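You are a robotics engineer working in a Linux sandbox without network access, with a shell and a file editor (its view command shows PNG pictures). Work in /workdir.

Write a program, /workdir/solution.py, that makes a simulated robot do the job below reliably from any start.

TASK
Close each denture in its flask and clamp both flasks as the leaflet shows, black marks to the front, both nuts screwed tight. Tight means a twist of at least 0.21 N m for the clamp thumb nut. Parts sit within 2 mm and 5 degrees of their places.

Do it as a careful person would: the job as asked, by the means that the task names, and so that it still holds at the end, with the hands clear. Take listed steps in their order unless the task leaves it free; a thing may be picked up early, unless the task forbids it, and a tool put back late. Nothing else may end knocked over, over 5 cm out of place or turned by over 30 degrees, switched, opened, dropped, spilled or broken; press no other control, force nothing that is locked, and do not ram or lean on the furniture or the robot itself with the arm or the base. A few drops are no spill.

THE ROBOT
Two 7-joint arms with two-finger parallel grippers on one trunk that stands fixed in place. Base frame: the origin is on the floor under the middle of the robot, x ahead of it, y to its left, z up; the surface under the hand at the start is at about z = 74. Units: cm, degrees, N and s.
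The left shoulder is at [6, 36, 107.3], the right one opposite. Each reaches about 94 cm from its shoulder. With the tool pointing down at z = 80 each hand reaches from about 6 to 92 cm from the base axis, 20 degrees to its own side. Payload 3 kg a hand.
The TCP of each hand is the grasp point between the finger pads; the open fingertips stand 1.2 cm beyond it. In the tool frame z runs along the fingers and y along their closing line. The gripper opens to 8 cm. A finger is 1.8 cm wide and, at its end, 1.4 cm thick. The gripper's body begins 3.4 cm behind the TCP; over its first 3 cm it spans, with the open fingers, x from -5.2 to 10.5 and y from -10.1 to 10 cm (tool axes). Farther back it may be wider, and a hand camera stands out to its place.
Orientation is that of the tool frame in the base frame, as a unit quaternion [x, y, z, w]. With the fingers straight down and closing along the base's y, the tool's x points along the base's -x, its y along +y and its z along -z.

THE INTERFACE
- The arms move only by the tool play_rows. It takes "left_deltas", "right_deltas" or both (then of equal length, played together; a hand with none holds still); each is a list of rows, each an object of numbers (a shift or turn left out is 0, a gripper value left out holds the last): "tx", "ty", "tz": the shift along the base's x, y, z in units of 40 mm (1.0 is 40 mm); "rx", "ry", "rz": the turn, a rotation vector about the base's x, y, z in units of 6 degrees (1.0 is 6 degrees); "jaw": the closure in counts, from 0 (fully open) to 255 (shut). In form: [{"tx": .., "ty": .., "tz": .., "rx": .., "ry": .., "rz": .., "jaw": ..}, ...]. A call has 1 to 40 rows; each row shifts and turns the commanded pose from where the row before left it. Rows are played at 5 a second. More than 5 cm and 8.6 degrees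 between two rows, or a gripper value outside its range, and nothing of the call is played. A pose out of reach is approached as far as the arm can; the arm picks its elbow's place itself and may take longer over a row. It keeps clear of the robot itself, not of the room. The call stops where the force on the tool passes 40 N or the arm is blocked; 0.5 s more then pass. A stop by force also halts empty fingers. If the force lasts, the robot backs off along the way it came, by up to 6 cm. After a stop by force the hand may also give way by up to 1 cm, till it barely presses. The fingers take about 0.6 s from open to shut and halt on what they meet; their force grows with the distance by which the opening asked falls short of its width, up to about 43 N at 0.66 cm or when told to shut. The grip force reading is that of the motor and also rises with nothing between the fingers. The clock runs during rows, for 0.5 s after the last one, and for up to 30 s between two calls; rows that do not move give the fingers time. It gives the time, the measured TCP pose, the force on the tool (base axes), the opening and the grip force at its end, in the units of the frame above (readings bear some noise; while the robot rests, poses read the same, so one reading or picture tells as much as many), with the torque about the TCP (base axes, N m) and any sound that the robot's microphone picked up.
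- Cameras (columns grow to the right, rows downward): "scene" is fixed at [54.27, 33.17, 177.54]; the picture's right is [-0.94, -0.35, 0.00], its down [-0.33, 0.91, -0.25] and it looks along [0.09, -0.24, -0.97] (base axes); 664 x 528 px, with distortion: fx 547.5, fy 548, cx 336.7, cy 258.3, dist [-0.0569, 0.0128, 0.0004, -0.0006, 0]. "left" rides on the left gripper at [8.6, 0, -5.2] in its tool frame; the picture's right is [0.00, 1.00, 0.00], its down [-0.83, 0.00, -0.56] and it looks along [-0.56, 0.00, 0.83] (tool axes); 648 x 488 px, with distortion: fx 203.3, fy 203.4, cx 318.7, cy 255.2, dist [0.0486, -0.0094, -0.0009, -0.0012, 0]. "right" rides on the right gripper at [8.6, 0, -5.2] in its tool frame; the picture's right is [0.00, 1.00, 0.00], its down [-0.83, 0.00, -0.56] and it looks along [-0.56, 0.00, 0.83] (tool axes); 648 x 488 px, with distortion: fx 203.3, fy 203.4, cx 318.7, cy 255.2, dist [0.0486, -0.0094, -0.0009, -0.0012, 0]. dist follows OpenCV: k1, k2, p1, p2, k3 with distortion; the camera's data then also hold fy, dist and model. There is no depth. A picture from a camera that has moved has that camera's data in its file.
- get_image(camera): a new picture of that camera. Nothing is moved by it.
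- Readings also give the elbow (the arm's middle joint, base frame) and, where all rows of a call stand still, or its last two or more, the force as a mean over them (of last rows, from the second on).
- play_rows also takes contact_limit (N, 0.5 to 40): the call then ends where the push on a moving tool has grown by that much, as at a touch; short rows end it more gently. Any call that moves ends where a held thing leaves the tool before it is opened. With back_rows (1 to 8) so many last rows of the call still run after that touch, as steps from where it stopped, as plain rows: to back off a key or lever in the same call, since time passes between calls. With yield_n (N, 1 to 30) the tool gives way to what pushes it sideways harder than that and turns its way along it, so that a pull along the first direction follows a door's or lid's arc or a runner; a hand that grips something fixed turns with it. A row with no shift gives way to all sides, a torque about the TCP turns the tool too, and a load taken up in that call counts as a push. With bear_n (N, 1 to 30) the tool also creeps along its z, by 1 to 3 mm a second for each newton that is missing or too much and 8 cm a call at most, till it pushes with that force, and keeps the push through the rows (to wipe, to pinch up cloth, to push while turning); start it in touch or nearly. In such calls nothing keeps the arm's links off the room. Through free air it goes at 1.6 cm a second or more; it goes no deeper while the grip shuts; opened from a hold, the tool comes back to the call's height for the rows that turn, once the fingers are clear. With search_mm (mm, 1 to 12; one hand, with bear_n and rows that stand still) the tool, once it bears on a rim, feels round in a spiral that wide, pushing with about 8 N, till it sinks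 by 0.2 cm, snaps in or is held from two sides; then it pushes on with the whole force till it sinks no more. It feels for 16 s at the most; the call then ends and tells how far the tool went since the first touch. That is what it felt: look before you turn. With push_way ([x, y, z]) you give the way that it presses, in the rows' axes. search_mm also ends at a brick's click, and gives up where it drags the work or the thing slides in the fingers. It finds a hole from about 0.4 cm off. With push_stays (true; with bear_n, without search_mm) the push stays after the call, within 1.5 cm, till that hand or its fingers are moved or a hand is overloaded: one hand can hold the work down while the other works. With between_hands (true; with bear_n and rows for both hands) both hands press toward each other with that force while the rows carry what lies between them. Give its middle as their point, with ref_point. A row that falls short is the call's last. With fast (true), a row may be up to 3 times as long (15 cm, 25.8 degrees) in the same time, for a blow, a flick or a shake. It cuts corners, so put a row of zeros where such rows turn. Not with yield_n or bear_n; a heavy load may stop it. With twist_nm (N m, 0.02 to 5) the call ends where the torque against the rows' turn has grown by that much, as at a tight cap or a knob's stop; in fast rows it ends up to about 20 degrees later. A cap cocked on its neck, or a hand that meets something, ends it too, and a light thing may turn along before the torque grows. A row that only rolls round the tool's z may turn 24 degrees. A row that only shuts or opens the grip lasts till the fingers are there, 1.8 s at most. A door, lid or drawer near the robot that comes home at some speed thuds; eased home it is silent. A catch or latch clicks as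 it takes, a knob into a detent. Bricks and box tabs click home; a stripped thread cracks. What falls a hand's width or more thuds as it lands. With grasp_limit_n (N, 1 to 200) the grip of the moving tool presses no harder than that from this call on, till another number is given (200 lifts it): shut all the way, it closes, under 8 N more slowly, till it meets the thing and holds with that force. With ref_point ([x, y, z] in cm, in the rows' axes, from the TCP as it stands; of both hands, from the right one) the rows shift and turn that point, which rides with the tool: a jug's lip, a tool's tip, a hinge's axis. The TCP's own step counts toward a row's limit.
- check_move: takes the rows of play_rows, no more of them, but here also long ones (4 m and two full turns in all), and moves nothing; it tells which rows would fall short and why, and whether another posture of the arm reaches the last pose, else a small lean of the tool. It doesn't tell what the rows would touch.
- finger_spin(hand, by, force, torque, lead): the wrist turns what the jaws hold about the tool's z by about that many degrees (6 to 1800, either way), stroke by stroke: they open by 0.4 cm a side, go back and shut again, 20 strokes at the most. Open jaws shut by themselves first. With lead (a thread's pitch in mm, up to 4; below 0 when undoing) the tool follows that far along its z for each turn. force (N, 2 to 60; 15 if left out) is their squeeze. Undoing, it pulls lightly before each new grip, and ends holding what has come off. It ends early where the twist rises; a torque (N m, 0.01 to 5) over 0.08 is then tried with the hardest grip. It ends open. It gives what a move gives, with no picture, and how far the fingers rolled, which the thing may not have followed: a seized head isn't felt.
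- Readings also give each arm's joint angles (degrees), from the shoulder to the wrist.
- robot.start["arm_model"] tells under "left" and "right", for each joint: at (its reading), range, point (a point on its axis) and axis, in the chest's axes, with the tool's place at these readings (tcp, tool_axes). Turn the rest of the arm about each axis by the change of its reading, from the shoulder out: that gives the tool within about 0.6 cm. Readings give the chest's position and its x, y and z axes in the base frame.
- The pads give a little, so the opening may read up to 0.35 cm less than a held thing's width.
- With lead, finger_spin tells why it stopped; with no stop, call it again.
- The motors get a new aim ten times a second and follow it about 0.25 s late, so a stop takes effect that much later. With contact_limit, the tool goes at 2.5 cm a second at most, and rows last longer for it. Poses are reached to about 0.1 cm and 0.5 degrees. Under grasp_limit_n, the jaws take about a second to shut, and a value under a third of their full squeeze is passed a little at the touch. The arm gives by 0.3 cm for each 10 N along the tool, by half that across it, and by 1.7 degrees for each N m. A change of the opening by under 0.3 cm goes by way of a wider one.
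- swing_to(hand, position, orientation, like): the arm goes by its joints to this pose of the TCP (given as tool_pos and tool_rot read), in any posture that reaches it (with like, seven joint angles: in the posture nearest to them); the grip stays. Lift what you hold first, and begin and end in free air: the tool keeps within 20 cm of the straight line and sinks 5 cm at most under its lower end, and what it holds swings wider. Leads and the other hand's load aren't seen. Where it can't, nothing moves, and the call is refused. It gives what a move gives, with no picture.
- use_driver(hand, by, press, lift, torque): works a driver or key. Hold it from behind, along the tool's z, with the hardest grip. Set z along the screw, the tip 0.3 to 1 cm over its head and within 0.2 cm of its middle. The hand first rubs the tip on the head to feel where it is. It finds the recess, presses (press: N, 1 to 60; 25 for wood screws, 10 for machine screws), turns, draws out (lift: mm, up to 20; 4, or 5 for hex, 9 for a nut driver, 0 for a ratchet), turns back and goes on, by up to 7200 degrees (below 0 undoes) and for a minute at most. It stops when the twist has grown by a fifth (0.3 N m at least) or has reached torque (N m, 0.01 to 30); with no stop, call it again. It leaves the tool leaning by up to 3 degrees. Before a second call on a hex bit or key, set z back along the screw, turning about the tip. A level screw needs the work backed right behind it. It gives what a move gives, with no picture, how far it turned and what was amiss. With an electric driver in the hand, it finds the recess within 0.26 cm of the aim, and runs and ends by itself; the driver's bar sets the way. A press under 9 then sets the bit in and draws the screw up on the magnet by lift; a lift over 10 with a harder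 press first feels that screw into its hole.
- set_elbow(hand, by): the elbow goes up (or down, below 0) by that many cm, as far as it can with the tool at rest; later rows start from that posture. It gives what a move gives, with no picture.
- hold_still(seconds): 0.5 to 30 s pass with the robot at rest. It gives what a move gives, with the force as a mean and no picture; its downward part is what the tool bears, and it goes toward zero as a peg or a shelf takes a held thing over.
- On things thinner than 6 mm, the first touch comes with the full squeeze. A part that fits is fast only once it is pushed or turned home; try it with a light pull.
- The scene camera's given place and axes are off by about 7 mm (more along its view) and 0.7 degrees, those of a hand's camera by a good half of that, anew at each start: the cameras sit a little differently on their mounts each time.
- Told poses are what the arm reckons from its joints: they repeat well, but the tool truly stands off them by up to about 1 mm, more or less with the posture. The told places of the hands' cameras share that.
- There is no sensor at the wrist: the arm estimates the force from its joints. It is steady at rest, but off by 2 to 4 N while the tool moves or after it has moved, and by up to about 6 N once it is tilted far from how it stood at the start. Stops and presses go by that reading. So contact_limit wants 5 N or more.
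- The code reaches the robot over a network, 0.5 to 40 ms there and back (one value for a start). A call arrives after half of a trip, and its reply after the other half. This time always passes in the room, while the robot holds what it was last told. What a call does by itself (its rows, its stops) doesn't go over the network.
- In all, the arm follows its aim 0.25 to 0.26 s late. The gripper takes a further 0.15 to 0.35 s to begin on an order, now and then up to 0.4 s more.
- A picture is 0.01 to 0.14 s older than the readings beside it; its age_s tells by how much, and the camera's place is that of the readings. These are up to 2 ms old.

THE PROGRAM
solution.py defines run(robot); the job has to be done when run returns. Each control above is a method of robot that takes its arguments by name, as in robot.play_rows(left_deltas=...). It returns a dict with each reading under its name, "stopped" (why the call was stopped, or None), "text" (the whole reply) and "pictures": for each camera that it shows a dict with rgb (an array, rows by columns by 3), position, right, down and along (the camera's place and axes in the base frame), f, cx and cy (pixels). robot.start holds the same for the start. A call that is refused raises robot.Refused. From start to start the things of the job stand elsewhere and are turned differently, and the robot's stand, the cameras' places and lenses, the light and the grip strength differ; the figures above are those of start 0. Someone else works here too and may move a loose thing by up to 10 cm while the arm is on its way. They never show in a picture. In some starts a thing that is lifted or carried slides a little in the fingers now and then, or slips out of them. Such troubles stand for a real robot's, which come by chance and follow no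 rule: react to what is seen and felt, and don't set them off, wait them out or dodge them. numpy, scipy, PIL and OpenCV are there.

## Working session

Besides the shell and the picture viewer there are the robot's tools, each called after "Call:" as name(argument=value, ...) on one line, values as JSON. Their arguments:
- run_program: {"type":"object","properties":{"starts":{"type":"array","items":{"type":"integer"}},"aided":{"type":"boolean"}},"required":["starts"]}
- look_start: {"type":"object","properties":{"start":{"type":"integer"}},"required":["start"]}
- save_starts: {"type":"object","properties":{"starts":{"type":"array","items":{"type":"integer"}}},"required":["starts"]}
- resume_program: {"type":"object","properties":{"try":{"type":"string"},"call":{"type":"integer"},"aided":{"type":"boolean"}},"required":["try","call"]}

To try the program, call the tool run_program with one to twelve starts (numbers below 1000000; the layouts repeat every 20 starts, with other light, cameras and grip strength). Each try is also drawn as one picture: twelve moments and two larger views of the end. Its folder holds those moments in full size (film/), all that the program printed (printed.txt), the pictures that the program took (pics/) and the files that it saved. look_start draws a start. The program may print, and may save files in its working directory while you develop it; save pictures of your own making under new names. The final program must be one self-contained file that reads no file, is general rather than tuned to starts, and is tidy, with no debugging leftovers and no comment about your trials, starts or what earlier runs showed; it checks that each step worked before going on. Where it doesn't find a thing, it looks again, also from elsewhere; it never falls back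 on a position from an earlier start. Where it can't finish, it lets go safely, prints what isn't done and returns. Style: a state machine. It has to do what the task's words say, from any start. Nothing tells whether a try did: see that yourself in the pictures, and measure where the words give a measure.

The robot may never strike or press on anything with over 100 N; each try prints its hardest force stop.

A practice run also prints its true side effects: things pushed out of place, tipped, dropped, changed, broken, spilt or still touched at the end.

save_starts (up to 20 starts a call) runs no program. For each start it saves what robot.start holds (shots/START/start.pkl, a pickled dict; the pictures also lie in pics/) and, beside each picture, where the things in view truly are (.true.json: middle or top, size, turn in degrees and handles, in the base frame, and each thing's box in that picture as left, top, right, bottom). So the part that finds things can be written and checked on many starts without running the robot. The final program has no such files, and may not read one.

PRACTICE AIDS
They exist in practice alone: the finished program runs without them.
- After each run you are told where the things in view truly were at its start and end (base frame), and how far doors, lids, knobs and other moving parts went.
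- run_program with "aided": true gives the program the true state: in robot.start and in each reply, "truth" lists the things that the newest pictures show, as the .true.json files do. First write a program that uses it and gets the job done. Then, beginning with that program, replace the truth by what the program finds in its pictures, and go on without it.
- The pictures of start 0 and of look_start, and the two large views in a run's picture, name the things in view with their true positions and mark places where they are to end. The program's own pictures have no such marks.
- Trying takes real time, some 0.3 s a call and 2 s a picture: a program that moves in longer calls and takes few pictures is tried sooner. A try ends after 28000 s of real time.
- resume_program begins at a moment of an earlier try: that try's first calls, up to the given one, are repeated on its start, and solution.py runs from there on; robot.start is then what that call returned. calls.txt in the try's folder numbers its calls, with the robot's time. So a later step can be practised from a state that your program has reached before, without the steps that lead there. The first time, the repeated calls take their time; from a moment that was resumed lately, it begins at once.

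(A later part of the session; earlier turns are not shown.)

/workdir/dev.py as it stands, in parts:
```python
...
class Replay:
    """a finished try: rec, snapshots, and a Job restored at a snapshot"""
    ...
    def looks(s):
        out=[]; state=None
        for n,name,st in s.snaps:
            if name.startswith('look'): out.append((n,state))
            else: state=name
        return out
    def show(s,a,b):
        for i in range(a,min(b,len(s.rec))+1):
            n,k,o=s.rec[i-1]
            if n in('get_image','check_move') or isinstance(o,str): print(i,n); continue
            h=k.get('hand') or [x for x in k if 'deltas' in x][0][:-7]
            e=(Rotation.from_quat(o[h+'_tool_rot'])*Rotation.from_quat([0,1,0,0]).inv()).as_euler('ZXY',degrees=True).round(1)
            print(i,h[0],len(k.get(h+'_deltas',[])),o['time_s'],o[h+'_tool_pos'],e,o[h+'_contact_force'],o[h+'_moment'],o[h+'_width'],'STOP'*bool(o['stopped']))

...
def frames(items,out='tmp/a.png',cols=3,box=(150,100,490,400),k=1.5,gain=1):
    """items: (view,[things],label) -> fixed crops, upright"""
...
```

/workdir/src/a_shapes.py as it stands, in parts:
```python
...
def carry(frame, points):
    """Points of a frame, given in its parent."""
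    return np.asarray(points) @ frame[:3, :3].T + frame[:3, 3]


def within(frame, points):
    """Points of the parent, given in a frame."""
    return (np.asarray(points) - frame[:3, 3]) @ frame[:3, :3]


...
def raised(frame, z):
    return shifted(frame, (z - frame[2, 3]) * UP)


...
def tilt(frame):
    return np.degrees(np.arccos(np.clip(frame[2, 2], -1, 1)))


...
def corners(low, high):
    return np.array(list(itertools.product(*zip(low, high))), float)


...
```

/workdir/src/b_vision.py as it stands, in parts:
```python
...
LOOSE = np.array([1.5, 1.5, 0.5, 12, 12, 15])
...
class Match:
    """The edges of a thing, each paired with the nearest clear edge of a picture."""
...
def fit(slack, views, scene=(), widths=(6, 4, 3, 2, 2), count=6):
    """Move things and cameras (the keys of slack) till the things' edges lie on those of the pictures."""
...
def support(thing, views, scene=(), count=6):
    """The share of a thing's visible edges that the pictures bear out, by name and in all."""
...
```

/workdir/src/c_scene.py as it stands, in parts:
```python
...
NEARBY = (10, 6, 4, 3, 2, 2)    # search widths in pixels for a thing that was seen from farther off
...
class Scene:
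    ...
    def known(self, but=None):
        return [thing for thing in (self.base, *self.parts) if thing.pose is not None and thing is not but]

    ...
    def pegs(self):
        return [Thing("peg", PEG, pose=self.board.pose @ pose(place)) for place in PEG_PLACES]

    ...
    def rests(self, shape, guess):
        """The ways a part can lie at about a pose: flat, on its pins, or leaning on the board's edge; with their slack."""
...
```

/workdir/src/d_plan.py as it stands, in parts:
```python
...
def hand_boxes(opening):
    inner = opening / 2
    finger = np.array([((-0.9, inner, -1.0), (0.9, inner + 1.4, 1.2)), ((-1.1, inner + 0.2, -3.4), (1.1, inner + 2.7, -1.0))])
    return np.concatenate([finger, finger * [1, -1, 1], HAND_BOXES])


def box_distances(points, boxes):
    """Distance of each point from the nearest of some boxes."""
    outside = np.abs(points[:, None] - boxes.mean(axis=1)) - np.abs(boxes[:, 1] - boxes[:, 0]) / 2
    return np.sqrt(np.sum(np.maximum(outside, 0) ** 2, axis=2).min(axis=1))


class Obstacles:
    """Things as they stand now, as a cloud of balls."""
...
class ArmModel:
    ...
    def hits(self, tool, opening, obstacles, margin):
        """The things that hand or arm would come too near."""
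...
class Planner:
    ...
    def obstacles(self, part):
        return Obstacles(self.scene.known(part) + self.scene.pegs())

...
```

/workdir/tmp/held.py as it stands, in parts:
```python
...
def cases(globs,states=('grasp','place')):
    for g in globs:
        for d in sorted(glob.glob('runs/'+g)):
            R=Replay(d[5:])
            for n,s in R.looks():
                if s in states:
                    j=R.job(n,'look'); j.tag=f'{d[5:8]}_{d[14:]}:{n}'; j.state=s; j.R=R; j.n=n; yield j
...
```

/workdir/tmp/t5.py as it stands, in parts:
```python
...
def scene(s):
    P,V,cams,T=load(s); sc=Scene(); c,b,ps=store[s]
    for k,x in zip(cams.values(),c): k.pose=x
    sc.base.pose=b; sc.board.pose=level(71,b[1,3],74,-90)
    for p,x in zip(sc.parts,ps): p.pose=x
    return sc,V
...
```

```bash
cd /workdir; ./ev '032_*' 140 | grep -v "SEARCH"; ./lg 032_start5 200 | tail -48 | head -32
```

```text
== runs/032_start10
 46 CHOOSE clamp base [73.9 -1.5 75.6] c18 right PULL[-0. 4.4] yrp[ 90. -0. -11.] [ 9.6 -2.7 2. ] o4.0 [] f9.4 -> slide_base
 69 hold [ 0.4 -0.03 2.05] pitch 12.5 w1.64 s0.51 ERR [-0.06 0.03 -0. ] yaw -0.0 tilt 0.5/0
 122 CHOOSE clamp base [73.9 1.5 75.6] c18 left PULL[-0.1 -4.4] yrp[-91. 0. -11.] [-9.6 -2.7 2. ] o4.0 [] f9.4 -> slide_base
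 149 base s0.29 ERR [-0.1 -0.06 0.05] yaw 0.3 tilt 0.0/0
 462  went: [0.03, -0.23, -3.38]']
 466 base s0.40 ERR [-0.11 0.05 0.05] yaw 0.4 tilt 0.0/0
 466 SETBACK the clamp base isn't where it was
 568 base s0.00 ERR [-0.09 0.03 0.05] yaw 0.4 tilt 0.0/0
 568 SETBACK the clamp base isn't where it was
 724 end cpu65
== runs/032_start11
 45 CHOOSE clamp base [74. 3.5 75.6] c18 right PULL[-0. 4.4] yrp[ 90. -0. -11.] [ 9.6 -2.7 2. ] o4.0 [] f8.7 -> slide_base
 73 hold [0.59 0.11 3.89] pitch 43.7 w5.87 s0.55 ERR [ 0.17 -0.12 0.02] yaw -0.2 tilt 16.9/16
 82 CHOOSE clamp base [74. 6.5 75.6] c18 left PULL[-0.1 -4.4] yrp[-91. 0. -11.] [-9.6 -2.7 2. ] o4.0 [] f8.7 -> slide_base
 111 base s0.40 ERR [0.03 0.05 0.05] yaw 0.3 tilt 0.0/0
 655 end cpu83
== runs/032_start12
 66 CHOOSE clamp base [74.1 -6.4 75.6] c27 right PULL[-0. 13.4] yrp[ 90. -0. -11.] [ 9.6 -2.7 2. ] o4.0 [] f8.6 -> slide_base
 79 CHOOSE brass bottom [85.6 -5.2 75.8] c54 right PULL[-5.1 -1.4] yrp[105. -12. 0.] [-4.2 3.4 2.5] o8.0 [] f6.9 
 119 CHOOSE clamp base [74.2 5.8 75.6] c27 left PULL[ -0.3 -13.6] yrp[-91. 0. -11.] [-9.6 -2.7 2. ] o4.0 [] f8.6 -> slide_base
 178 SETBACK the fingers didn't get down to the pink denture
 234 SETBACK the fingers didn't get down to the pink denture
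 391 SETBACK the brass cover doesn't seem to sit in its place
 651 hold [ 0.01 -0.06 1.99] pitch 1.3 w1.65 s0.58 ERR [ 0.06 0.05 -0.09] yaw -0.0 tilt 1.1/0
 654 hold [-0.01 -0.03 2. ] pitch 1.7 w1.65 s0.59 ERR [ 0.09 0.03 -0. ] yaw 0.0 tilt 0.7/1
 809 end cpu113
== runs/032_start15
 80 base s0.38 ERR [-0. -0.01 0.05] yaw -0.1 tilt 0.0/0
 133 base s0.57 ERR [ 0.04 -0.02 0.05] yaw 0.0 tilt 0.0/0
 409 hold [-0.05 -0.02 1.92] pitch 0.2 w1.73 s0.56 ERR [ 0.02 0.01 -0.04] yaw 0.0 tilt 0.2/0
 622 end cpu73
== runs/032_start16
 46 CHOOSE clamp base [74. 3.5 75.6] c18 left PULL[ 0. -4.4] yrp[-90. 0. -11.] [-9.6 -2.7 2. ] o4.0 [] f9.0 -> slide_base
 52 SETBACK the fingers didn't get down to the clamp base
 58 MOVED brass cover [[73.5, 20.0, 75.6]] -> [73.0, 17.0, 75.6]
 124 CHOOSE clamp base [74. 3.5 75.6] c18 left PULL[ 0. -4.4] yrp[-90. 0. -11.] [-9.6 2.7 2. ] o4.0 [] f9.0 -> slide_base
 152 hold [-0.98 -0.24 2.91] pitch 13.1 w5.86 s0.47 ERR [-0.16 0.14 -0.03] yaw -0.2 tilt 8.4/1
 161 CHOOSE clamp base [73.9 0.4 75.6] c18 right PULL[0.1 4.4] yrp[ 89. 0. -11.] [ 9.6 -2.7 2. ] o4.0 [] f9.0 -> slide_base
 189 base s0.37 ERR [-0.11 0.05 0.05] yaw -0.2 tilt 0.0/0
 509  went: [0.01, 0.09, -0.08]']
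 730 end cpu104
== runs/032_start5
 64 base s0.33 ERR [-0.05 0.09 0.05] yaw 0.1 tilt 0.0/0
 94 base s0.58 ERR [-0.07 0.06 0.05] yaw -0.2 tilt 0.0/0
 204 SETBACK the fingers didn't get down to the silver bottom
 530 SETBACK the right arm the force on the tool passed its limit at 40 N (the readings are from after the stop)
 610 SETBACK the left arm didn't get there
 613 SETBACK the left arm didn't get there
 618 MOVED brass bottom [[66.6, 8.5, 80.0], [74.0, 8.5, 77.8]] -> [70.8, 7.7, 77.8]
 618 MOVED pink denture [[68.5, 8.5, 81.0], [73.9, 8.4, 78.8]] -> [70.8, 7.6, 78.8]
 618 MOVED brass ring [[66.7, 8.5, 82.1], [74.0, 8.5, 79.9]] -> [70.8, 7.7, 79.9]
 618 MOVED brass cover [[66.6, 8.6, 83.7], [73.9, 8.5, 81.5]] -> [70.8, 7.6, 81.5]
 618 MOVED silver bottom [[66.6, 8.4, 85.3], [73.9, 8.5, 83.0]] -> [70.8, 7.6, 83.0]
 618 MOVED red denture [[68.5, 8.6, 86.2], [73.8, 8.5, 84.0]] -> [70.7, 7.6, 84.0]
 618 MOVED silver ring [[66.6, 8.4, 87.2], [73.9, 8.5, 85.1]] -> [70.7, 7.6, 85.1]
 618 MOVED silver cover [[66.6, 8.4, 88.6], [74.0, 8.5, 86.7]] -> [70.7, 7.6, 86.7]
 618 MOVED blue press bar [[67.6, 8.5, 92.4], [74.0, 8.4, 87.4]] -> [70.7, 7.7, 87.4]
 618 MOVED yellow clamp spring [[70.7, 2.3, 93.0], [74.0, 2.3, 89.0]] -> [68.2, 2.1, 89.0]
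 618 MOVED yellow clamp spring [[74.0, 2.3, 89.0], [68.2, 2.1, 89.0]] -> [73.1, 13.4, 89.0]
 618 MOVED clamp thumb nut [[82.0, 0.1, 77.6], [72.4, -7.1, 75.6]] -> [68.3, 2.1, 91.5]
 660 base s0.20 ERR [3.15 0.67 0.05] yaw 22.7 tilt 0.0/0
 689 SETBACK the left arm didn't get there
 692 SETBACK the left arm didn't get there
 743 SETBACK the left arm didn't get there
 744 SETBACK the left arm didn't get there
 744 end cpu75
== runs/032_start6
 459  went: [-0.01, 0.0, -0.01]']
 610 end cpu73
== runs/032_start9
 66 CHOOSE clamp base [74.1 3.5 75.6] c21 right PULL[-0. 7.4] yrp[ 90. -0. -11.] [ 9.6 -2.7 2. ] o4.0 [] f7.5 -> slide_base
 120 CHOOSE clamp base [74.2 9.7 75.6] c21 left PULL[-0.1 -7.6] yrp[-91. 0. -11.] [-9.6 -2.7 2. ] o4.0 [] f7.5 -> slide_base
 151 base s0.52 ERR [ 0.11 -0.11 0.05] yaw 0.4 tilt 0.0/0
 395 SETBACK the silver cover isn't in the fingers as it should be
 446 MISSING silver ring 0.0
 594 hold [-0.02 -0.03 1.91] pitch 0.8 w1.75 s0.55 ERR [ 0.03 0.07 -0.04] yaw 0.0 tilt 0.7/0
 771 end cpu136
 527 CHECK black nut [ 0. 0.06 -0.09 0.34 0.03 -0.01] s0.96 ERR [-0.04 -0.08 -0.08] yaw -0.0 tilt 0.3/0
 528 CHOOSE black nut [82.1 0. 75.6] c37 right yrp[-108. -0. 45.] [-0.1 -0.4 1.6] o3.8 [] f0.0 
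 530 SETBACK the right arm stopped in row 4 (right hand): the force on the tool passed its limit at 40 N (the readings are from after the stop); the commanded pose is now the measured one
 530 recover cpu63
 532 survey cpu63
 580 CHOOSE black nut [82.1 0. 75.6] c37 right yrp[-108. -0. 45.] [-0.1 -0.4 1.6] o3.8 [] f0.0 -> choose
 581 CHOOSE black nut [82.1 0. 75.6] c37 right yrp[-99. -0. 38.] [ 0. -0.4 1.6] o3.8 [] f0.0 
 599 hold [-0.87 -0.02 1.81] pitch 35.9 w3.11 s0.92 ERR [ 0. -0.15 -0.34] yaw 0.0 tilt 1.9/0
 599 park cpu66
 602 lower touch=True above=0.64 
 608 CHOOSE black nut [72.3 -7.1 75.6] c5 left yrp[-85. -0. -0.] [0. 0. 1.4] o4.7 [] direct f0.0 
 610 SETBACK the left arm didn't get there
 610 recover cpu68
 612 survey cpu68
 613 SETBACK the left arm didn't get there
 613 recover cpu68
 615 survey cpu68
 618 MOVED brass bottom [[66.6, 8.5, 80.0], [74.0, 8.5, 77.8]] -> [70.8, 7.7, 77.8]
 618 MOVED pink denture [[68.5, 8.5, 81.0], [73.9, 8.4, 78.8]] -> [70.8, 7.6, 78.8]
 618 MOVED brass ring [[66.7, 8.5, 82.1], [74.0, 8.5, 79.9]] -> [70.8, 7.7, 79.9]
 618 MOVED brass cover [[66.6, 8.6, 83.7], [73.9, 8.5, 81.5]] -> [70.8, 7.6, 81.5]
 618 MOVED silver bottom [[66.6, 8.4, 85.3], [73.9, 8.5, 83.0]] -> [70.8, 7.6, 83.0]
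 618 MOVED red denture [[68.5, 8.6, 86.2], [73.8, 8.5, 84.0]] -> [70.7, 7.6, 84.0]
 618 MOVED silver ring [[66.6, 8.4, 87.2], [73.9, 8.5, 85.1]] -> [70.7, 7.6, 85.1]
 618 MOVED silver cover [[66.6, 8.4, 88.6], [74.0, 8.5, 86.7]] -> [70.7, 7.6, 86.7]
 618 MOVED blue press bar [[67.6, 8.5, 92.4], [74.0, 8.4, 87.4]] -> [70.7, 7.7, 87.4]
 618 MOVED yellow clamp spring [[70.7, 2.3, 93.0], [74.0, 2.3, 89.0]] -> [68.2, 2.1, 89.0]
 618 MOVED yellow clamp spring [[74.0, 2.3, 89.0], [68.2, 2.1, 89.0]] -> [73.1, 13.4, 89.0]
 618 MOVED clamp thumb nut [[82.0, 0.1, 77.6], [72.4, -7.1, 75.6]] -> [68.3, 2.1, 91.5]
 660 base s0.20 ERR [3.15 0.67 0.05] yaw 22.7 tilt 0.0/0
 660 CHOOSE black nut [72.3 -7.1 75.6] c5 left yrp[-85. -0. -0.] [-0. 0. 1.4] o4.7 [] direct f0.0 -> choose
 661 CHOOSE black nut [72.3 -7.1 75.6] c20 right yrp[70. -0. -0.] [ 0. -0. 1.4] o4.7 [] f0.0 
```

```bash
cd /workdir && ./py - <<'E'
from dev import *
R=Replay('032_start5')
def sh(a,b):
    for i in range(a,b+1):
        n,k,o=R.rec[i-1]
        if n!='play_rows': print(i,n, o['text'][:200] if n=='check_move' else ''); continue
        h=[x for x in k if 'deltas' in x][0][:-7]
        e=(Rotation.from_quat(o[h+'_tool_rot'])*Rotation.from_quat([0,1,0,0]).inv()).as_euler('ZXY',degrees=True).round(1)
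        print(i,h[0],len(k[h+'_deltas']),o[h+'_tool_pos'],e,o[h+'_contact_force'],o[h+'_joint angles'],[l[:150] for l in o['text'].split('\n') if not l.startswith(('time_s','left','right','chest'))])
sh(526,533); sh(603,616); sh(686,692)
E
```

```text
526 r 3 [74.0, 2.24, 94.95] [-0.6 -0.5 -1.4] [-0.2, 3.1, -1.1] [23.9, 52.2, 10.2, 57.4, -9.8, 70.2, 34.0] []
527 get_image 
528 check_move every row is in reach
529 r 18 [82.0, -0.33, 96.02] [-108.2    0.1   45. ] [1.3, 1.0, -0.6] [10.3, 51.4, 16.6, 69.1, 37.6, 38.3, 100.3] []
530 r 5 [81.94, -0.32, 88.85] [-107.8   -0.7   45.2] [0.4, 0.3, -2.0] [10.0, 58.3, 18.0, 67.2, 39.1, 35.1, 95.6] ['stops so far: 1, the hardest at 40 N', 'stopped in row 4 (right hand): the force on the tool passed its limit at 40 N (the readings are from after the stop); the commanded pose is now the me']
531 l 3 [47.95, 39.97, 103.97] [-0.  -0.1  0. ] [2.5, -1.7, 1.4] [-46.3, -25.4, 39.2, 143.9, 18.8, 57.7, -20.3] ['stops so far: 1, the hardest at 40 N']
532 r 3 [81.96, -0.33, 88.93] [-107.9   -0.3   45.2] [-0.1, 0.0, -2.2] [10.0, 58.2, 18.0, 67.4, 39.2, 34.8, 95.5] ['stops so far: 1, the hardest at 40 N']
533 r 18 [47.98, -39.89, 104.06] [-0.2  0.1 -0.3] [2.3, 3.0, -1.2] [-12.3, -20.1, 6.7, 144.7, 3.0, 55.0, -7.5] ['stops so far: 1, the hardest at 40 N']
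603 r 1 [72.65, -7.51, 76.45] [-60.    0.1  36. ] [0.4, 2.3, -1.1] [0.8, 65.8, 23.0, 67.3, 15.2, 61.1, 63.9] ['stops so far: 1, the hardest at 40 N']
604 r 3 [72.63, -7.56, 80.34] [-60.   -0.1  36. ] [1.2, 1.5, -2.8] [0.0, 61.0, 23.4, 70.2, 15.9, 62.7, 65.0] ['stops so far: 1, the hardest at 40 N']
605 r 3 [72.65, -7.55, 80.39] [-60.    0.1  36. ] [1.1, 1.5, -2.7] [0.0, 61.0, 23.4, 70.1, 15.9, 62.8, 65.0] ['stops so far: 1, the hardest at 40 N']
606 get_image 
607 r 15 [47.92, -40.0, 104.0] [ 0.1 -0.  -0.1] [0.4, 1.1, -0.6] [-25.5, -20.9, 19.3, 144.4, 8.3, 55.5, -12.1] ['stops so far: 1, the hardest at 40 N']
608 check_move every row is in reach
609 l 17 [72.25, -7.04, 94.54] [-84.9  -0.2   0.2] [1.3, -0.7, 1.7] [21.5, 60.2, 25.3, 46.5, -22.4, 77.2, -44.8] ['stops so far: 1, the hardest at 40 N']
610 l 4 [72.42, -7.0, 82.23] [-84.2   1.5   3. ] [-1.3, 4.7, 26.6] [23.8, 69.6, 21.1, 46.5, -24.9, 68.0, -42.5] ['stops so far: 1, the hardest at 40 N']
611 l 3 [72.41, -6.98, 82.2] [-84.2   1.4   3.3] [-0.4, 4.7, 26.4] [23.9, 69.7, 21.0, 46.3, -24.9, 68.3, -42.5] ['stops so far: 1, the hardest at 40 N']
612 r 3 [47.92, -40.0, 104.02] [-0.  0.  0.] [-0.1, 0.2, -0.5] [-25.4, -20.7, 19.3, 144.3, 8.2, 55.6, -11.9] ['stops so far: 1, the hardest at 40 N']
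613 l 17 [61.85, 16.29, 94.45] [-0.7 -1.4 -3.3] [1.7, -0.8, 0.0] [3.2, 15.4, 16.6, 119.9, -6.2, 41.8, 23.0] ['stops so far: 1, the hardest at 40 N']
614 l 3 [61.85, 16.25, 94.46] [-0.8 -1.2 -3.3] [1.5, -0.2, -0.1] [3.3, 15.5, 16.6, 119.7, -6.3, 42.0, 22.9] ['stops so far: 1, the hardest at 40 N']
615 r 3 [48.03, -40.01, 103.97] [-0.  0.  0.] [-0.4, 0.3, -0.6] [-25.4, -20.7, 19.3, 144.3, 8.2, 55.6, -11.9] ['stops so far: 1, the hardest at 40 N']
616 l 2 [61.98, 16.46, 95.97] [ 0.1  0.1 -0.1] [2.7, -0.5, 0.8] [3.5, 15.6, 16.5, 116.1, -5.9, 49.1, 23.3] ['stops so far: 1, the hardest at 40 N']
686 r 14 [47.86, -40.06, 103.94] [-0.1  0.2 -0.3] [-0.2, 3.1, -0.5] [-36.3, -22.9, 29.6, 144.6, 13.8, 56.0, -16.3] ['stops so far: 1, the hardest at 40 N']
687 check_move every row is in reach
688 l 17 [70.95, -8.91, 92.95] [-93.3  -0.1   0.2] [0.2, 0.0, 0.4] [18.2, 62.5, 35.7, 48.6, -32.3, 76.5, -48.3] ['stops so far: 1, the hardest at 40 N']
689 l 4 [71.11, -8.62, 82.29] [-92.3   0.6   2.8] [0.4, 4.2, 25.0] [20.7, 70.9, 31.1, 47.3, -34.3, 69.5, -46.6] ['stops so far: 1, the hardest at 40 N']
690 l 3 [71.11, -8.59, 82.24] [-92.4   0.6   2.9] [0.7, 4.5, 24.7] [20.9, 71.1, 30.9, 46.9, -34.3, 69.8, -46.6] ['stops so far: 1, the hardest at 40 N']
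691 r 3 [47.83, -40.05, 103.98] [-0.1  0.  -0.3] [-0.4, 1.2, -0.2] [-36.3, -22.9, 29.7, 144.5, 13.5, 56.2, -16.1] ['stops so far: 1, the hardest at 40 N']
692 l 17 [61.86, 15.4, 94.57] [-0.  -0.6 -3.3] [0.6, -1.1, -2.0] [-7.1, 17.3, 28.3, 118.7, -12.7, 43.3, 29.0] ['stops so far: 1, the hardest at 40 N']
```

View /workdir/runs/032_start5/film.png

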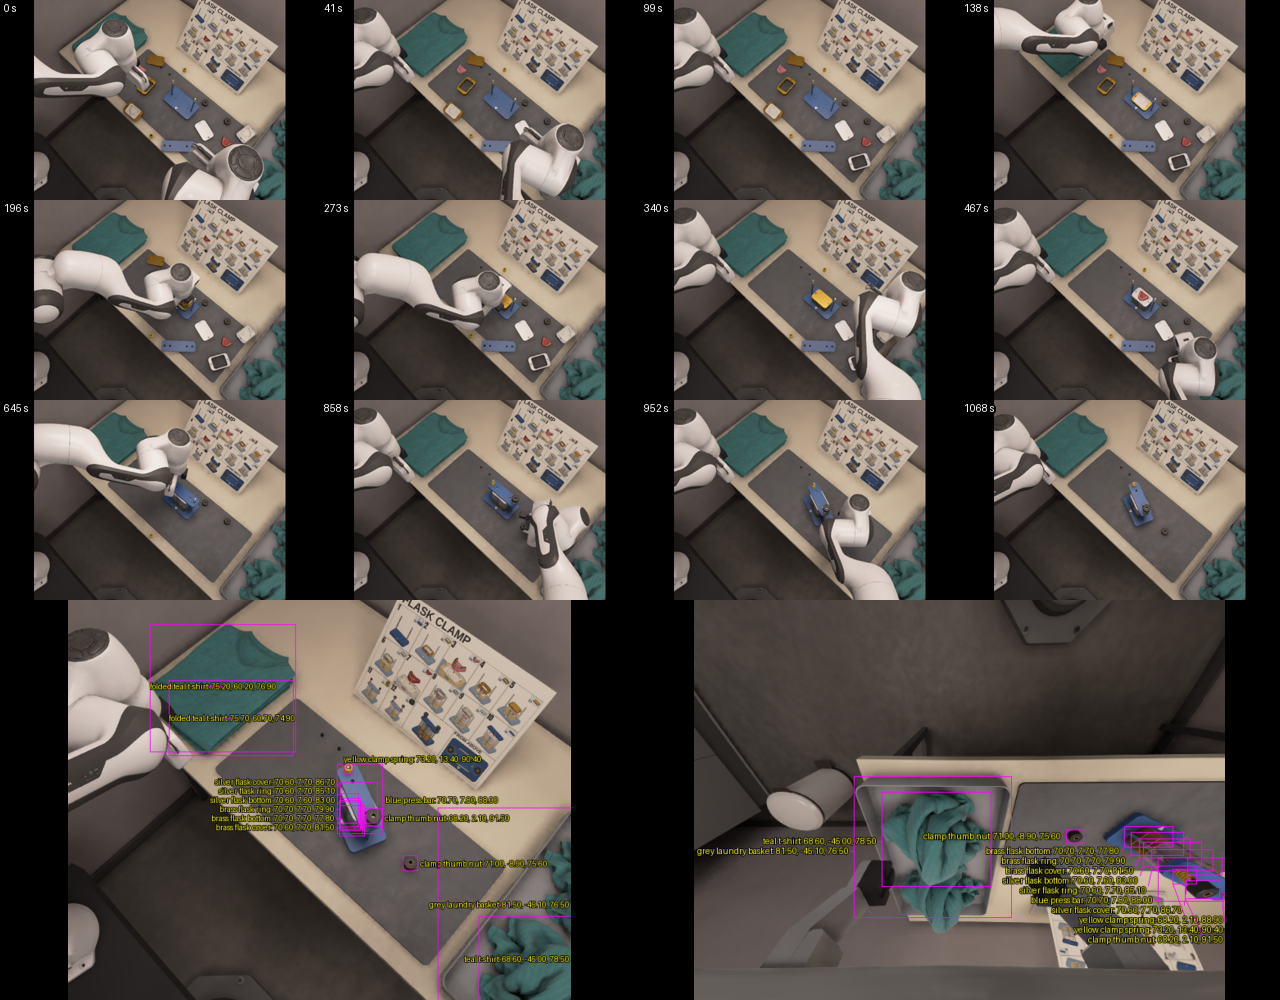

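```bash
cd /workdir && ./py - <<'E'
from tmp.held import *
R=Replay('032_start5')
for n,zs in ((528,(96,92,88,86,84,82,80,78,76.4)),(608,(94,90,86,84,82,80,78,76.2))):
    j=R.job(n,'approach'); pl=j.plan; ob=j.planner.obstacles(pl.part)
    print(n,[(z,[t.name for t in pl.arm.hits(raised(pl.tool,z),pl.opening,ob,0.05)]) for z in zs])
R=Replay('032_start10'); items=[]
print([x for x in R.looks() if 455<x[0]<470 or 560<x[0]<572])
for n,s in R.looks():
    if 462<n<=466 or 565<n<=568:
        j=R.job(n,'look'); sc=j.scene; print(n,j.plan.part.name,rd(support(sc.base,[j.view],sc.known(sc.base))),len(Match(sc.base,j.view,sc.known(sc.base),2.5).points)); items.append((j.view,[sc.base],n))
R=Replay('032_start12')
for n,s in R.looks():
    if 170<n<=178 or 228<n<=234 or 386<n<=391:
        j=R.job(n,'look'); items.append((j.view,[j.plan.part],n))
frames(items,cols=3,k=1.2)
E
./lg 032_start12 | grep -E "^ ?(17.|2[23].|2[6-9].|38.|39.|43.|44.) "
```

```text
528 [(96, []), (92, []), (88, ['black nut']), (86, ['yellow spring', 'black nut']), (84, ['yellow spring', 'blue press bar']), (82, ['blue press bar']), (80, []), (78, []), (76.4, [])]
608 [(94, []), (90, []), (86, ['black nut']), (84, ['blue press bar', 'black nut']), (82, ['blue press bar']), (80, ['blue press bar']), (78, ['blue press bar']), (76.2, [])]
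[(456, 'place'), (466, 'check'), (568, 'check')]
466 yellow spring {'all': 0.4, 'posts': 0.83, 'rim': 0.32, 'tips': 0.5} 55
568 black nut {'all': 0.0} 1
 178 lower touch=True above=0.31 
 178 SETBACK the fingers didn't get down to the pink denture
 178 recover cpu80
 225 CHOOSE pink denture [73.5 21. 75.6] c34 left yrp[-91. -11. 11.] [-0.1 0.1 1.8] o5.5 [] f0.0 -> choose
 227 CHOOSE pink denture [73.5 21. 75.6] c34 left yrp[-90. -9. 12.] [-0.1 -0. 2.1] o5.5 [] f0.0 
 234 lower touch=True above=0.30 
 234 SETBACK the fingers didn't get down to the pink denture
 234 recover cpu83
 236 survey cpu83
 280 CHOOSE pink denture [73.5 21. 75.6] c34 left yrp[-91. -10. 10.] [-0. 0.1 1.8] o5.5 [] f0.0 -> choose
 283 CHOOSE pink denture [73.5 21. 75.6] c34 left yrp[-90. -9. 12.] [-0.1 -0. 2.1] o5.5 [] f0.0 
 289 lower touch=False above=0.26 
 293 hold [-0.7 0.2 2.26] pitch 14.6 w3.86 s0.90 ERR [ 0.05 -0.28 -0.48] yaw -0.8 tilt 2.5/0
 293 park cpu86
 296 lower touch=True above=0.61 
 380 hold [-0.54 -0.04 1.3 ] pitch 0.2 w5.78 s0.93 ERR [-0. 0.14 -0.11] yaw 0.4 tilt 7.2/7
 384 lower touch=True above=0.54 
 391 SETBACK the brass cover doesn't seem to sit in its place
 391 CHECK brass cover [ 0.07 -0.02 0.12 3.31 -0.15 0.42] s0.75 ERR [0.04 0.05 0.09] yaw -0.3 tilt 3.3/0
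 391 recover cpu89
 393 survey cpu89
 439 CHOOSE brass cover [73.9 -6.7 81.1] c10 right yrp[121. 0. 0.] [ -7. -12.3 -4.6] o7.4 [] direct f6.7 -> choose
 440 CHOOSE silver bottom [ 57.2 -22.5 75.8] c11 right yrp[-167. 0. -0.] [0.4 0. 1.7] o7.4 [] direct f7.7 
```

View /workdir/tmp/a.png

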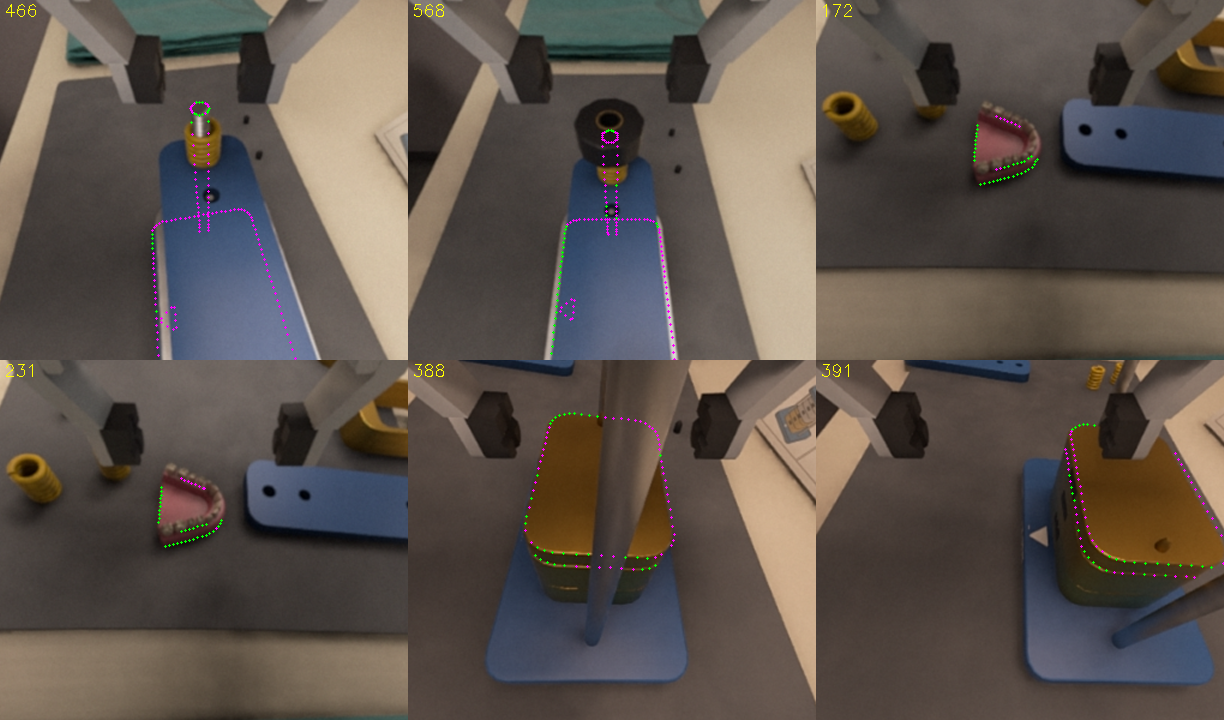

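```bash
cd /workdir && ./lg 032_start9 | grep -E "^ ?(38.|39.|44.|49.|50.) "; ./lg 032_start5 | grep -E "^ ?(19.|20.|25.|26.) "; ./py - <<'E'
from tmp.held import *
R=Replay('032_start5'); R.show(202,204)
R=Replay('032_start12'); R.show(176,178); R.show(288,292)
for d,n in (('032_start5',204),('032_start12',178)):
    R=Replay(d); j=R.job(n,'recover'); pl=j.plan; a=pl.arm; ob=Obstacles(j.scene.known()+j.scene.pegs())
    for m in (.0,.15,.3,.5,.8): print(m,[t.name for t in a.hits(a.tool,a.opening,ob,m)])
    B=hand_boxes(a.opening); print([round(carry(a.tool,corners(*b))[:,2].min(),2) for b in B], [round((box_distances(within(a.tool,ob.points),b[None])-ob.radii).min(),2) for b in B])
E
```

```text
 386 CHECK silver ring [-0.02 -0.1 -0.04 -0.1 -0.1 0.43] s0.76 ERR [ 0.08 0.11 -0.07] yaw -0.4 tilt 0.1/0
 387 CHOOSE silver cover [ 73.6 -12.9 75.3] c4 right yrp[90. -0. 0.] [0.4 0. 1.3] o7.4 [] direct f4.3 
 395 SETBACK the silver cover isn't in the fingers as it should be
 395 recover cpu69
 398 lower touch=True above=2.06 
 399 survey cpu69
 446 MISSING silver ring 0.0
 446 survey cpu95
 490 CHOOSE silver cover [ 73.7 -12.9 75.3] c4 right yrp[90. -0. -0.] [ 0.4 -0.2 1.2] o7.4 [] direct f3.7 -> choose
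 490 CHOOSE silver cover [ 73.7 -12.9 75.3] c4 right yrp[90. -0. -0.] [ 0.4 -0.2 1.2] o7.4 [] direct f3.7 -> choose
 491 CHOOSE silver cover [ 73.7 -12.9 75.3] c5 right yrp[90. -0. -0.] [0.4 0. 1.3] o7.4 [] direct f3.7 
 503 hold [-0.39 -0.04 1.39] pitch 0.2 w5.78 s0.90 ERR [ 0.03 0.16 -0.08] yaw 0.2 tilt 0.3/0
 507 hold [-0.39 -0.06 1.41] pitch 0.3 w5.78 s0.90 ERR [ 0.04 0.12 -0.15] yaw 0.1 tilt 0.2/0
 190 CHECK brass cover [-0.02 -0.06 0.05 0.39 0.29 0.04] s0.74 ERR [-0.01 0.08 0.02] yaw 0.0 tilt 0.5/0
 192 CHOOSE silver bottom [ 83. -23.6 75.7] c25 right yrp[-11. -4. -0.] [-0.4 -0. 2.1] o7.4 [] f5.5 
 204 lower touch=True above=0.57 
 204 SETBACK the fingers didn't get down to the silver bottom
 204 recover cpu49
 206 survey cpu49
 252 CHOOSE silver bottom [ 83. -23.6 75.7] c25 right yrp[-11. -4. 0.] [-0.4 0. 2.1] o7.4 [] f5.5 -> choose
 253 CHOOSE silver bottom [ 83. -23.6 75.7] c26 right yrp[-11. -4. -0.] [-1.6 0. 2.1] o7.4 [] f5.5 
 266 hold [-1.7 0.05 2.02] pitch 4.0 w5.84 s0.73 ERR [-0.01 -0.02 -0.06] yaw 0.1 tilt 0.3/0
 266 park cpu51
 269 lower touch=True above=0.93 
202 r 1 288.1 [82.55, -23.43, 79.17] [-11.1  -3.8   0.2] [1.7, 1.6, 1.1] [0.12, 0.19, -0.13] 7.38 
203 r 1 288.9 [82.6, -23.58, 79.21] [-11.1  -3.8   0.2] [1.5, 2.0, 1.0] [0.14, 0.13, -0.05] 7.38 
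204 r 8 290.9 [82.6, -23.47, 77.41] [-11.   -3.9   0.2] [2.2, 1.5, 1.5] [0.3, 0.28, -0.19] 7.38 STOP
176 l 1 286.8 [73.57, 21.03, 79.07] [-90.8 -10.7  10.3] [0.0, 0.4, -1.3] [-0.17, -0.08, -0.08] 5.51 
177 l 1 287.6 [73.65, 21.06, 79.07] [-90.8 -10.7  10.3] [-0.2, 0.1, -0.6] [-0.25, -0.18, -0.08] 5.51 
178 l 9 290.1 [73.73, 21.06, 76.93] [-90.9 -10.6  10.3] [0.3, 0.7, 1.0] [-0.33, -0.02, 0.1] 5.51 STOP
288 l 1 452.2 [73.65, 20.99, 79.02] [-91.2  -9.7   9.8] [1.0, -0.2, 0.7] [-0.25, 0.01, 0.05] 5.51 
289 l 9 454.6 [73.66, 21.06, 76.84] [-91.3  -9.5   9.9] [-2.2, 0.7, 5.4] [-0.33, -0.06, 0.14] 5.45 
290 l 1 456.5 [73.72, 21.03, 76.74] [-91.1  -9.7   9.5] [-1.2, -0.1, 6.2] [-0.11, 0.19, 0.01] 3.86 
291 l 2 457.4 [73.64, 21.01, 78.59] [-91.2  -9.5   9.5] [1.5, -0.3, -0.5] [-0.29, 0.13, -0.05] 3.86 
292 l 3 458.5 [73.64, 21.0, 78.57] [-91.2  -9.5   9.5] [1.6, -0.3, -0.4] [-0.36, 0.15, 0.0] 3.86 
0.0 []
0.15 []
0.3 []
0.5 []
0.8 ['silver flask bottom']
[np.float64(75.86), np.float64(77.97), np.float64(76.46), np.float64(78.67), np.float64(80.09), np.float64(82.68), np.float64(81.56), np.float64(80.74), np.float64(84.78)] [np.float64(0.78), np.float64(1.73), np.float64(0.81), np.float64(2.08), np.float64(3.57), np.float64(6.05), np.float64(4.31), np.float64(4.34), np.float64(7.43)]
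0.0 []
0.15 []
0.3 ['yellow spring']
0.5 ['yellow spring', 'blue press bar']
0.8 ['yellow spring', 'blue press bar']
[np.float64(74.85), np.float64(76.7), np.float64(76.12), np.float64(78.25), np.float64(77.91), np.float64(80.32), np.float64(79.83), np.float64(81.17), np.float64(84.54)] [np.float64(0.58), np.float64(0.27), np.float64(0.45), np.float64(2.27), np.float64(1.55), np.float64(4.15), np.float64(3.69), np.float64(6.37), np.float64(8.53)]
```

```bash
cd /workdir && cat > tmp/flat.py <<'E'
from tmp.held import *
for j in cases(sys.argv[1:],('approach','park')):
    p=j.plan.part; sc=j.scene; v=[j.view]; o=sc.known(p); start=p.pose; t=tr(p,j.view)
    if not t or np.linalg.norm(t['centre']-mid(p))>1.5: continue
    fit({p:LOOSE},v,o,NEARBY); L=support(p,v,o)['all']; eL=mid(p)-t['centre']; tl=tilt(p.pose); F=[]
    for p.pose,slack in sc.rests(p.shape,p.pose)+sc.rests(p.shape,start):
        fit({p:slack},v,o,NEARBY); F.append((support(p,v,o)['all'],mid(p)-t['centre'],tilt(p.pose)))
    f=max(F,key=lambda x:x[0])
    if L-f[0]>.06 or max(L-.1,f[0])<.6: print(j.tag,j.state,p.name,f'L {L:.2f}',eL,round(tl),f'F {f[0]:.2f}',f[1],round(f[2]),'true tilt',t['tilt'])
E
./py tmp/flat.py '032*' > tmp/o1 & ./py tmp/flat.py '030*' '028_start2' > tmp/o2; wait; cat tmp/o1 tmp/o2
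```

```text
032_10:63 approach yellow spring L 0.92 [-0.02 -0.01 -0.08] 3 F 0.84 [-0.14 -0.04 -0.  ] 0 true tilt 0
032_10:76 park yellow spring L 0.94 [-0.    0.09 -0.02] 5 F 0.81 [-0.08  0.06 -0.  ] 0 true tilt 0
032_10:167 approach pink denture L 0.93 [-0.06 -0.21 -0.2 ] 1 F 0.86 [-0.07 -0.08 -0.  ] 0 true tilt 0
032_10:262 approach silver flask bottom L 0.90 [-0.01 -0.1  -0.1 ] 0 F 0.83 [-0.03 -0.05 -0.01] 0 true tilt 0
032_10:291 approach red denture L 0.88 [-0.27 -0.05 -0.29] 2 F 0.70 [-0.12 -0.03 -0.  ] 0 true tilt 0
032_10:415 approach yellow spring L 0.99 [-0.13  0.03  0.13] 4 F 0.91 [-0.1   0.11  0.  ] 0 true tilt 0
032_11:64 approach brass flask bottom L 0.98 [ 0.12 -0.08 -0.2 ] 1 F 0.77 [ 0.09 -0.01 -0.01] 0 true tilt 0
032_11:80 park brass flask bottom L 0.98 [ 0.15 -0.05 -0.18] 1 F 0.84 [ 0.16 -0.03 -0.01] 0 true tilt 0
032_11:99 approach brass flask bottom L 0.93 [ 0.19 -0.08 -0.1 ] 0 F 0.81 [ 0.17 -0.03 -0.02] 0 true tilt 0
032_11:132 approach pink denture L 0.94 [ 0.01 -0.05 -0.19] 1 F 0.82 [-0.02  0.05 -0.  ] 0 true tilt 0
032_11:189 approach brass flask cover L 0.95 [ 0.17 -0.08 -0.09] 0 F 0.88 [ 0.15 -0.05 -0.01] 0 true tilt 0
032_11:242 approach silver flask bottom L 0.89 [ 0.2  -0.03 -0.11] 0 F 0.79 [ 0.17  0.02 -0.02] 0 true tilt 0
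032_11:276 approach red denture L 0.94 [ 0.02  0.16 -0.19] 1 F 0.84 [ 0.03  0.03 -0.  ] 0 true tilt 0
032_11:311 approach silver flask ring L 0.88 [ 0.01  0.07 -0.06] 0 F 0.82 [ 0.02  0.05 -0.01] 0 true tilt 0
032_12:98 approach brass flask bottom L 0.93 [ 0.03  0.12 -0.09] 0 F 0.84 [-0.    0.03 -0.02] 0 true tilt 0
032_12:172 approach pink denture L 0.96 [ 0.08 -0.08 -0.29] 2 F 0.79 [ 0.05  0.01 -0.  ] 0 true tilt 0
032_12:231 approach pink denture L 0.96 [ 0.1  -0.12 -0.31] 2 F 0.80 [ 0.07 -0.01 -0.  ] 0 true tilt 0
032_12:287 approach pink denture L 0.95 [ 0.09 -0.12 -0.33] 2 F 0.75 [ 0.06 -0.02 -0.  ] 0 true tilt 0
032_12:300 park pink denture L 0.92 [ 0.05 -0.08 -0.28] 2 F 0.74 [ 0.04  0.02 -0.  ] 0 true tilt 0
032_12:306 approach pink denture L 0.94 [ 0.1  -0.15 -0.28] 3 F 0.84 [ 0.06  0.03 -0.  ] 0 true tilt 0
032_12:334 approach brass flask ring L 0.97 [-0.02 -0.01 -0.1 ] 0 F 0.88 [ 0.04 -0.01 -0.01] 0 true tilt 0
032_12:364 approach brass flask cover L 0.95 [-0.01  0.13 -0.12] 0 F 0.88 [ 0.01  0.08 -0.01] 0 true tilt 0
032_12:444 approach silver flask bottom L 0.91 [-0.05 -0.01 -0.15] 0 F 0.78 [ 0.04  0.01 -0.02] 0 true tilt 0
032_12:471 approach red denture L 0.95 [ 0.11 -0.09 -0.22] 2 F 0.78 [ 0.11  0.02 -0.  ] 0 true tilt 0
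032_15:70 approach brass flask bottom L 0.89 [-0.   -0.07 -0.1 ] 1 F 0.82 [-0.02  0.01 -0.01] 0 true tilt 0
032_15:210 approach silver flask bottom L 0.91 [ 0.08 -0.07 -0.18] 1 F 0.75 [ 0.02  0.06 -0.01] 0 true tilt 0
032_15:244 approach red denture L 0.93 [ 0.    0.15 -0.19] 0 F 0.85 [-0.02  0.03 -0.  ] 0 true tilt 0
032_16:606 park black nut L 0.71 [-0.   -0.01 -0.25] 3 F 0.63 [-0.06 -0.01 -0.  ] 0 true tilt 0
032_5:278 approach silver flask bottom L 0.90 [-0.17 -0.14 -0.13] 0 F 0.82 [-0.1  -0.15 -0.01] 0 true tilt 0
032_5:307 approach red denture L 0.94 [-0.1   0.   -0.19] 1 F 0.86 [-0.11 -0.12 -0.  ] 0 true tilt 0
032_6:51 approach silver flask ring L 0.92 [ 0.09 -0.13 -0.1 ] 0 F 0.85 [ 0.07 -0.04 -0.01] 0 true tilt 0
032_6:104 approach pink denture L 0.86 [ 0.09 -0.11 -0.16] 1 F 0.79 [ 0.06 -0.02 -0.  ] 0 true tilt 0
032_6:140 approach brass flask ring L 0.94 [ 0.05 -0.11 -0.13] 1 F 0.84 [ 0.04 -0.02 -0.01] 0 true tilt 0
032_6:175 approach brass flask cover L 0.99 [ 0.11  0.03 -0.14] 0 F 0.92 [ 0.04  0.02 -0.01] 0 true tilt 0
032_6:220 park silver flask bottom L 0.87 [ 0.11 -0.21 -0.19] 1 F 0.73 [ 0.07 -0.06 -0.01] 0 true tilt 0
032_6:227 approach silver flask bottom L 0.87 [ 0.1  -0.09 -0.22] 1 F 0.71 [ 0.05  0.05 -0.01] 0 true tilt 0
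032_6:257 approach red denture L 0.96 [ 0.11  0.23 -0.2 ] 0 F 0.89 [ 0.09  0.11 -0.  ] 0 true tilt 0
032_9:64 park brass flask bottom L 0.94 [-0.01 -0.21 -0.17] 0 F 0.75 [ 0.06 -0.12 -0.02] 0 true tilt 0
032_9:118 park yellow spring L 0.90 [ 0.26  0.11 -0.22] 1 F 0.75 [-0.02  0.06 -0.  ] 0 true tilt 0
032_9:135 approach brass flask bottom L 0.92 [-0.01 -0.2  -0.19] 1 F 0.72 [ 0.08 -0.11 -0.01] 0 true tilt 0
032_9:170 approach pink denture L 0.94 [ 0.18 -0.2  -0.24] 0 F 0.80 [ 0.15 -0.05 -0.  ] 0 true tilt 0
032_9:255 approach brass flask cover L 0.92 [ 0.14 -0.21 -0.18] 1 F 0.74 [ 0.1  -0.1  -0.01] 0 true tilt 0
032_9:284 approach silver flask bottom L 0.85 [ 0.08  0.14 -0.14] 1 F 0.74 [ 0.06  0.05 -0.01] 0 true tilt 0
032_9:297 park silver flask bottom L 0.85 [ 0.08  0.21 -0.17] 1 F 0.64 [ 0.03  0.1  -0.02] 0 true tilt 0
032_9:331 approach red denture L 0.96 [ 0.06  0.22 -0.26] 1 F 0.80 [ 0.04  0.07 -0.  ] 0 true tilt 0
032_9:392 approach silver flask cover L 0.87 [ 0.05  0.14 -0.14] 0 F 0.75 [ 0.06  0.06 -0.01] 0 true tilt 0
032_9:496 approach silver flask cover L 0.84 [ 0.12  0.17 -0.12] 0 F 0.76 [ 0.13  0.11 -0.01] 0 true tilt 0
032_9:586 approach yellow spring L 0.97 [ 0.01  0.1  -0.11] 1 F 0.90 [-0.   -0.01 -0.  ] 0 true tilt 0
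032_9:650 park black nut L 0.98 [ 0.12  0.24 -0.17] 1 F 0.89 [ 0.02  0.08 -0.  ] 0 true tilt 0
030_0:51 approach brass flask cover L 1.00 [-0.08 -0.1  -0.25] 1 F 0.87 [-0.03  0.03 -0.  ] 0 true tilt 0
030_0:84 approach brass flask bottom L 0.97 [-0.08 -0.01 -0.1 ] 0 F 0.87 [-0.01 -0.03 -0.01] 0 true tilt 0
030_0:119 approach pink denture L 0.91 [-0.02 -0.17 -0.19] 2 F 0.81 [-0.01 -0.05 -0.  ] 0 true tilt 0
030_0:287 approach red denture L 0.97 [ 0.1   0.12 -0.25] 1 F 0.82 [-0.03  0.03 -0.  ] 0 true tilt 0
030_1:142 approach pink denture L 0.88 [-0.01 -0.13 -0.17] 2 F 0.77 [-0.01 -0.04 -0.  ] 0 true tilt 0
030_1:251 approach red denture L 0.94 [-0.04  0.05 -0.21] 2 F 0.83 [-0.04 -0.07 -0.  ] 0 true tilt 0
030_1:332 approach silver flask cover L 1.00 [ 0.09 -0.17 -0.19] 1 F 0.76 [ 0.11 -0.13 -0.01] 0 true tilt 0
030_1:345 park silver flask cover L 1.00 [ 0.17 -0.08 -0.13] 0 F 0.93 [ 0.16 -0.06 -0.01] 0 true tilt 0
030_13:64 park brass flask cover L 0.91 [ 0.   -0.06 -0.13] 1 F 0.80 [ 0.01  0.01 -0.01] 0 true tilt 0
030_13:148 approach pink denture L 0.95 [ 0.06 -0.13 -0.26] 0 F 0.80 [ 0.04  0.01 -0.  ] 0 true tilt 0
030_13:228 park brass flask cover L 1.00 [ 0.04  0.05 -0.12] 1 F 0.92 [ 0.04 -0.02 -0.01] 0 true tilt 0
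030_13:234 approach brass flask cover L 0.90 [ 0.04 -0.12 -0.13] 1 F 0.83 [ 0.05 -0.05 -0.01] 0 true tilt 0
030_13:261 approach silver flask bottom L 0.80 [ 0.01 -0.15 -0.14] 0 F 0.72 [ 0.   -0.01 -0.01] 0 true tilt 0
030_13:276 park silver flask bottom L 0.89 [-0.03 -0.15 -0.13] 1 F 0.79 [-0.05 -0.02 -0.01] 0 true tilt 0
030_14:123 approach red denture L 0.97 [-0.17 -0.05 -0.18] 1 F 0.90 [-0.18 -0.17 -0.  ] 0 true tilt 0
030_14:136 park red denture L 0.98 [-0.13 -0.   -0.22] 2 F 0.88 [-0.14 -0.16 -0.  ] 0 true tilt 0
030_14:533 approach blue press bar L 0.98 [-0.   -0.01  0.16] 0 F 0.90 [ 0.   -0.07  0.02] 0 true tilt 0
030_3:262 approach pink denture L 0.97 [-0.11  0.01 -0.18] 1 F 0.91 [-0.02  0.08 -0.  ] 0 true tilt 0
030_3:542 approach yellow spring L 0.96 [-0.09 -0.1   0.16] 5 F 0.87 [-0.06 -0.01  0.  ] 0 true tilt 0
030_7:222 approach pink denture L 0.94 [-0.01 -0.08 -0.17] 2 F 0.84 [-0.03  0.03 -0.  ] 0 true tilt 0
030_7:380 approach red denture L 0.97 [-0.08  0.1  -0.23] 1 F 0.89 [-0.1  -0.05 -0.  ] 0 true tilt 0
030_7:407 approach silver flask ring L 0.95 [-0.1  -0.03 -0.06] 0 F 0.88 [-0.09 -0.05 -0.01] 0 true tilt 0
030_7:420 park silver flask ring L 0.93 [-0.07 -0.   -0.06] 0 F 0.86 [-0.07 -0.02 -0.01] 0 true tilt 0
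030_7:579 approach yellow spring L 0.96 [-0.13  0.02  0.01] 2 F 0.90 [-0.13 -0.01  0.  ] 0 true tilt 0
028_2:254 approach brass flask cover L 0.78 [0.25 0.21 0.  ] 3 F 0.61 [0.2  0.21 0.  ] 0 true tilt 0
028_2:321 approach red denture L 0.85 [ 0.01 -0.06 -0.24] 2 F 0.78 [-0.09  0.   -0.  ] 0 true tilt 0
028_2:441 approach yellow spring L 0.99 [-0.21 -0.03  0.12] 3 F 0.92 [-0.17  0.04  0.  ] 0 true tilt 0
028_2:465 approach yellow spring L 0.93 [-0.16 -0.19  0.15] 4 F 0.82 [-0.16 -0.08  0.  ] 0 true tilt 0
```

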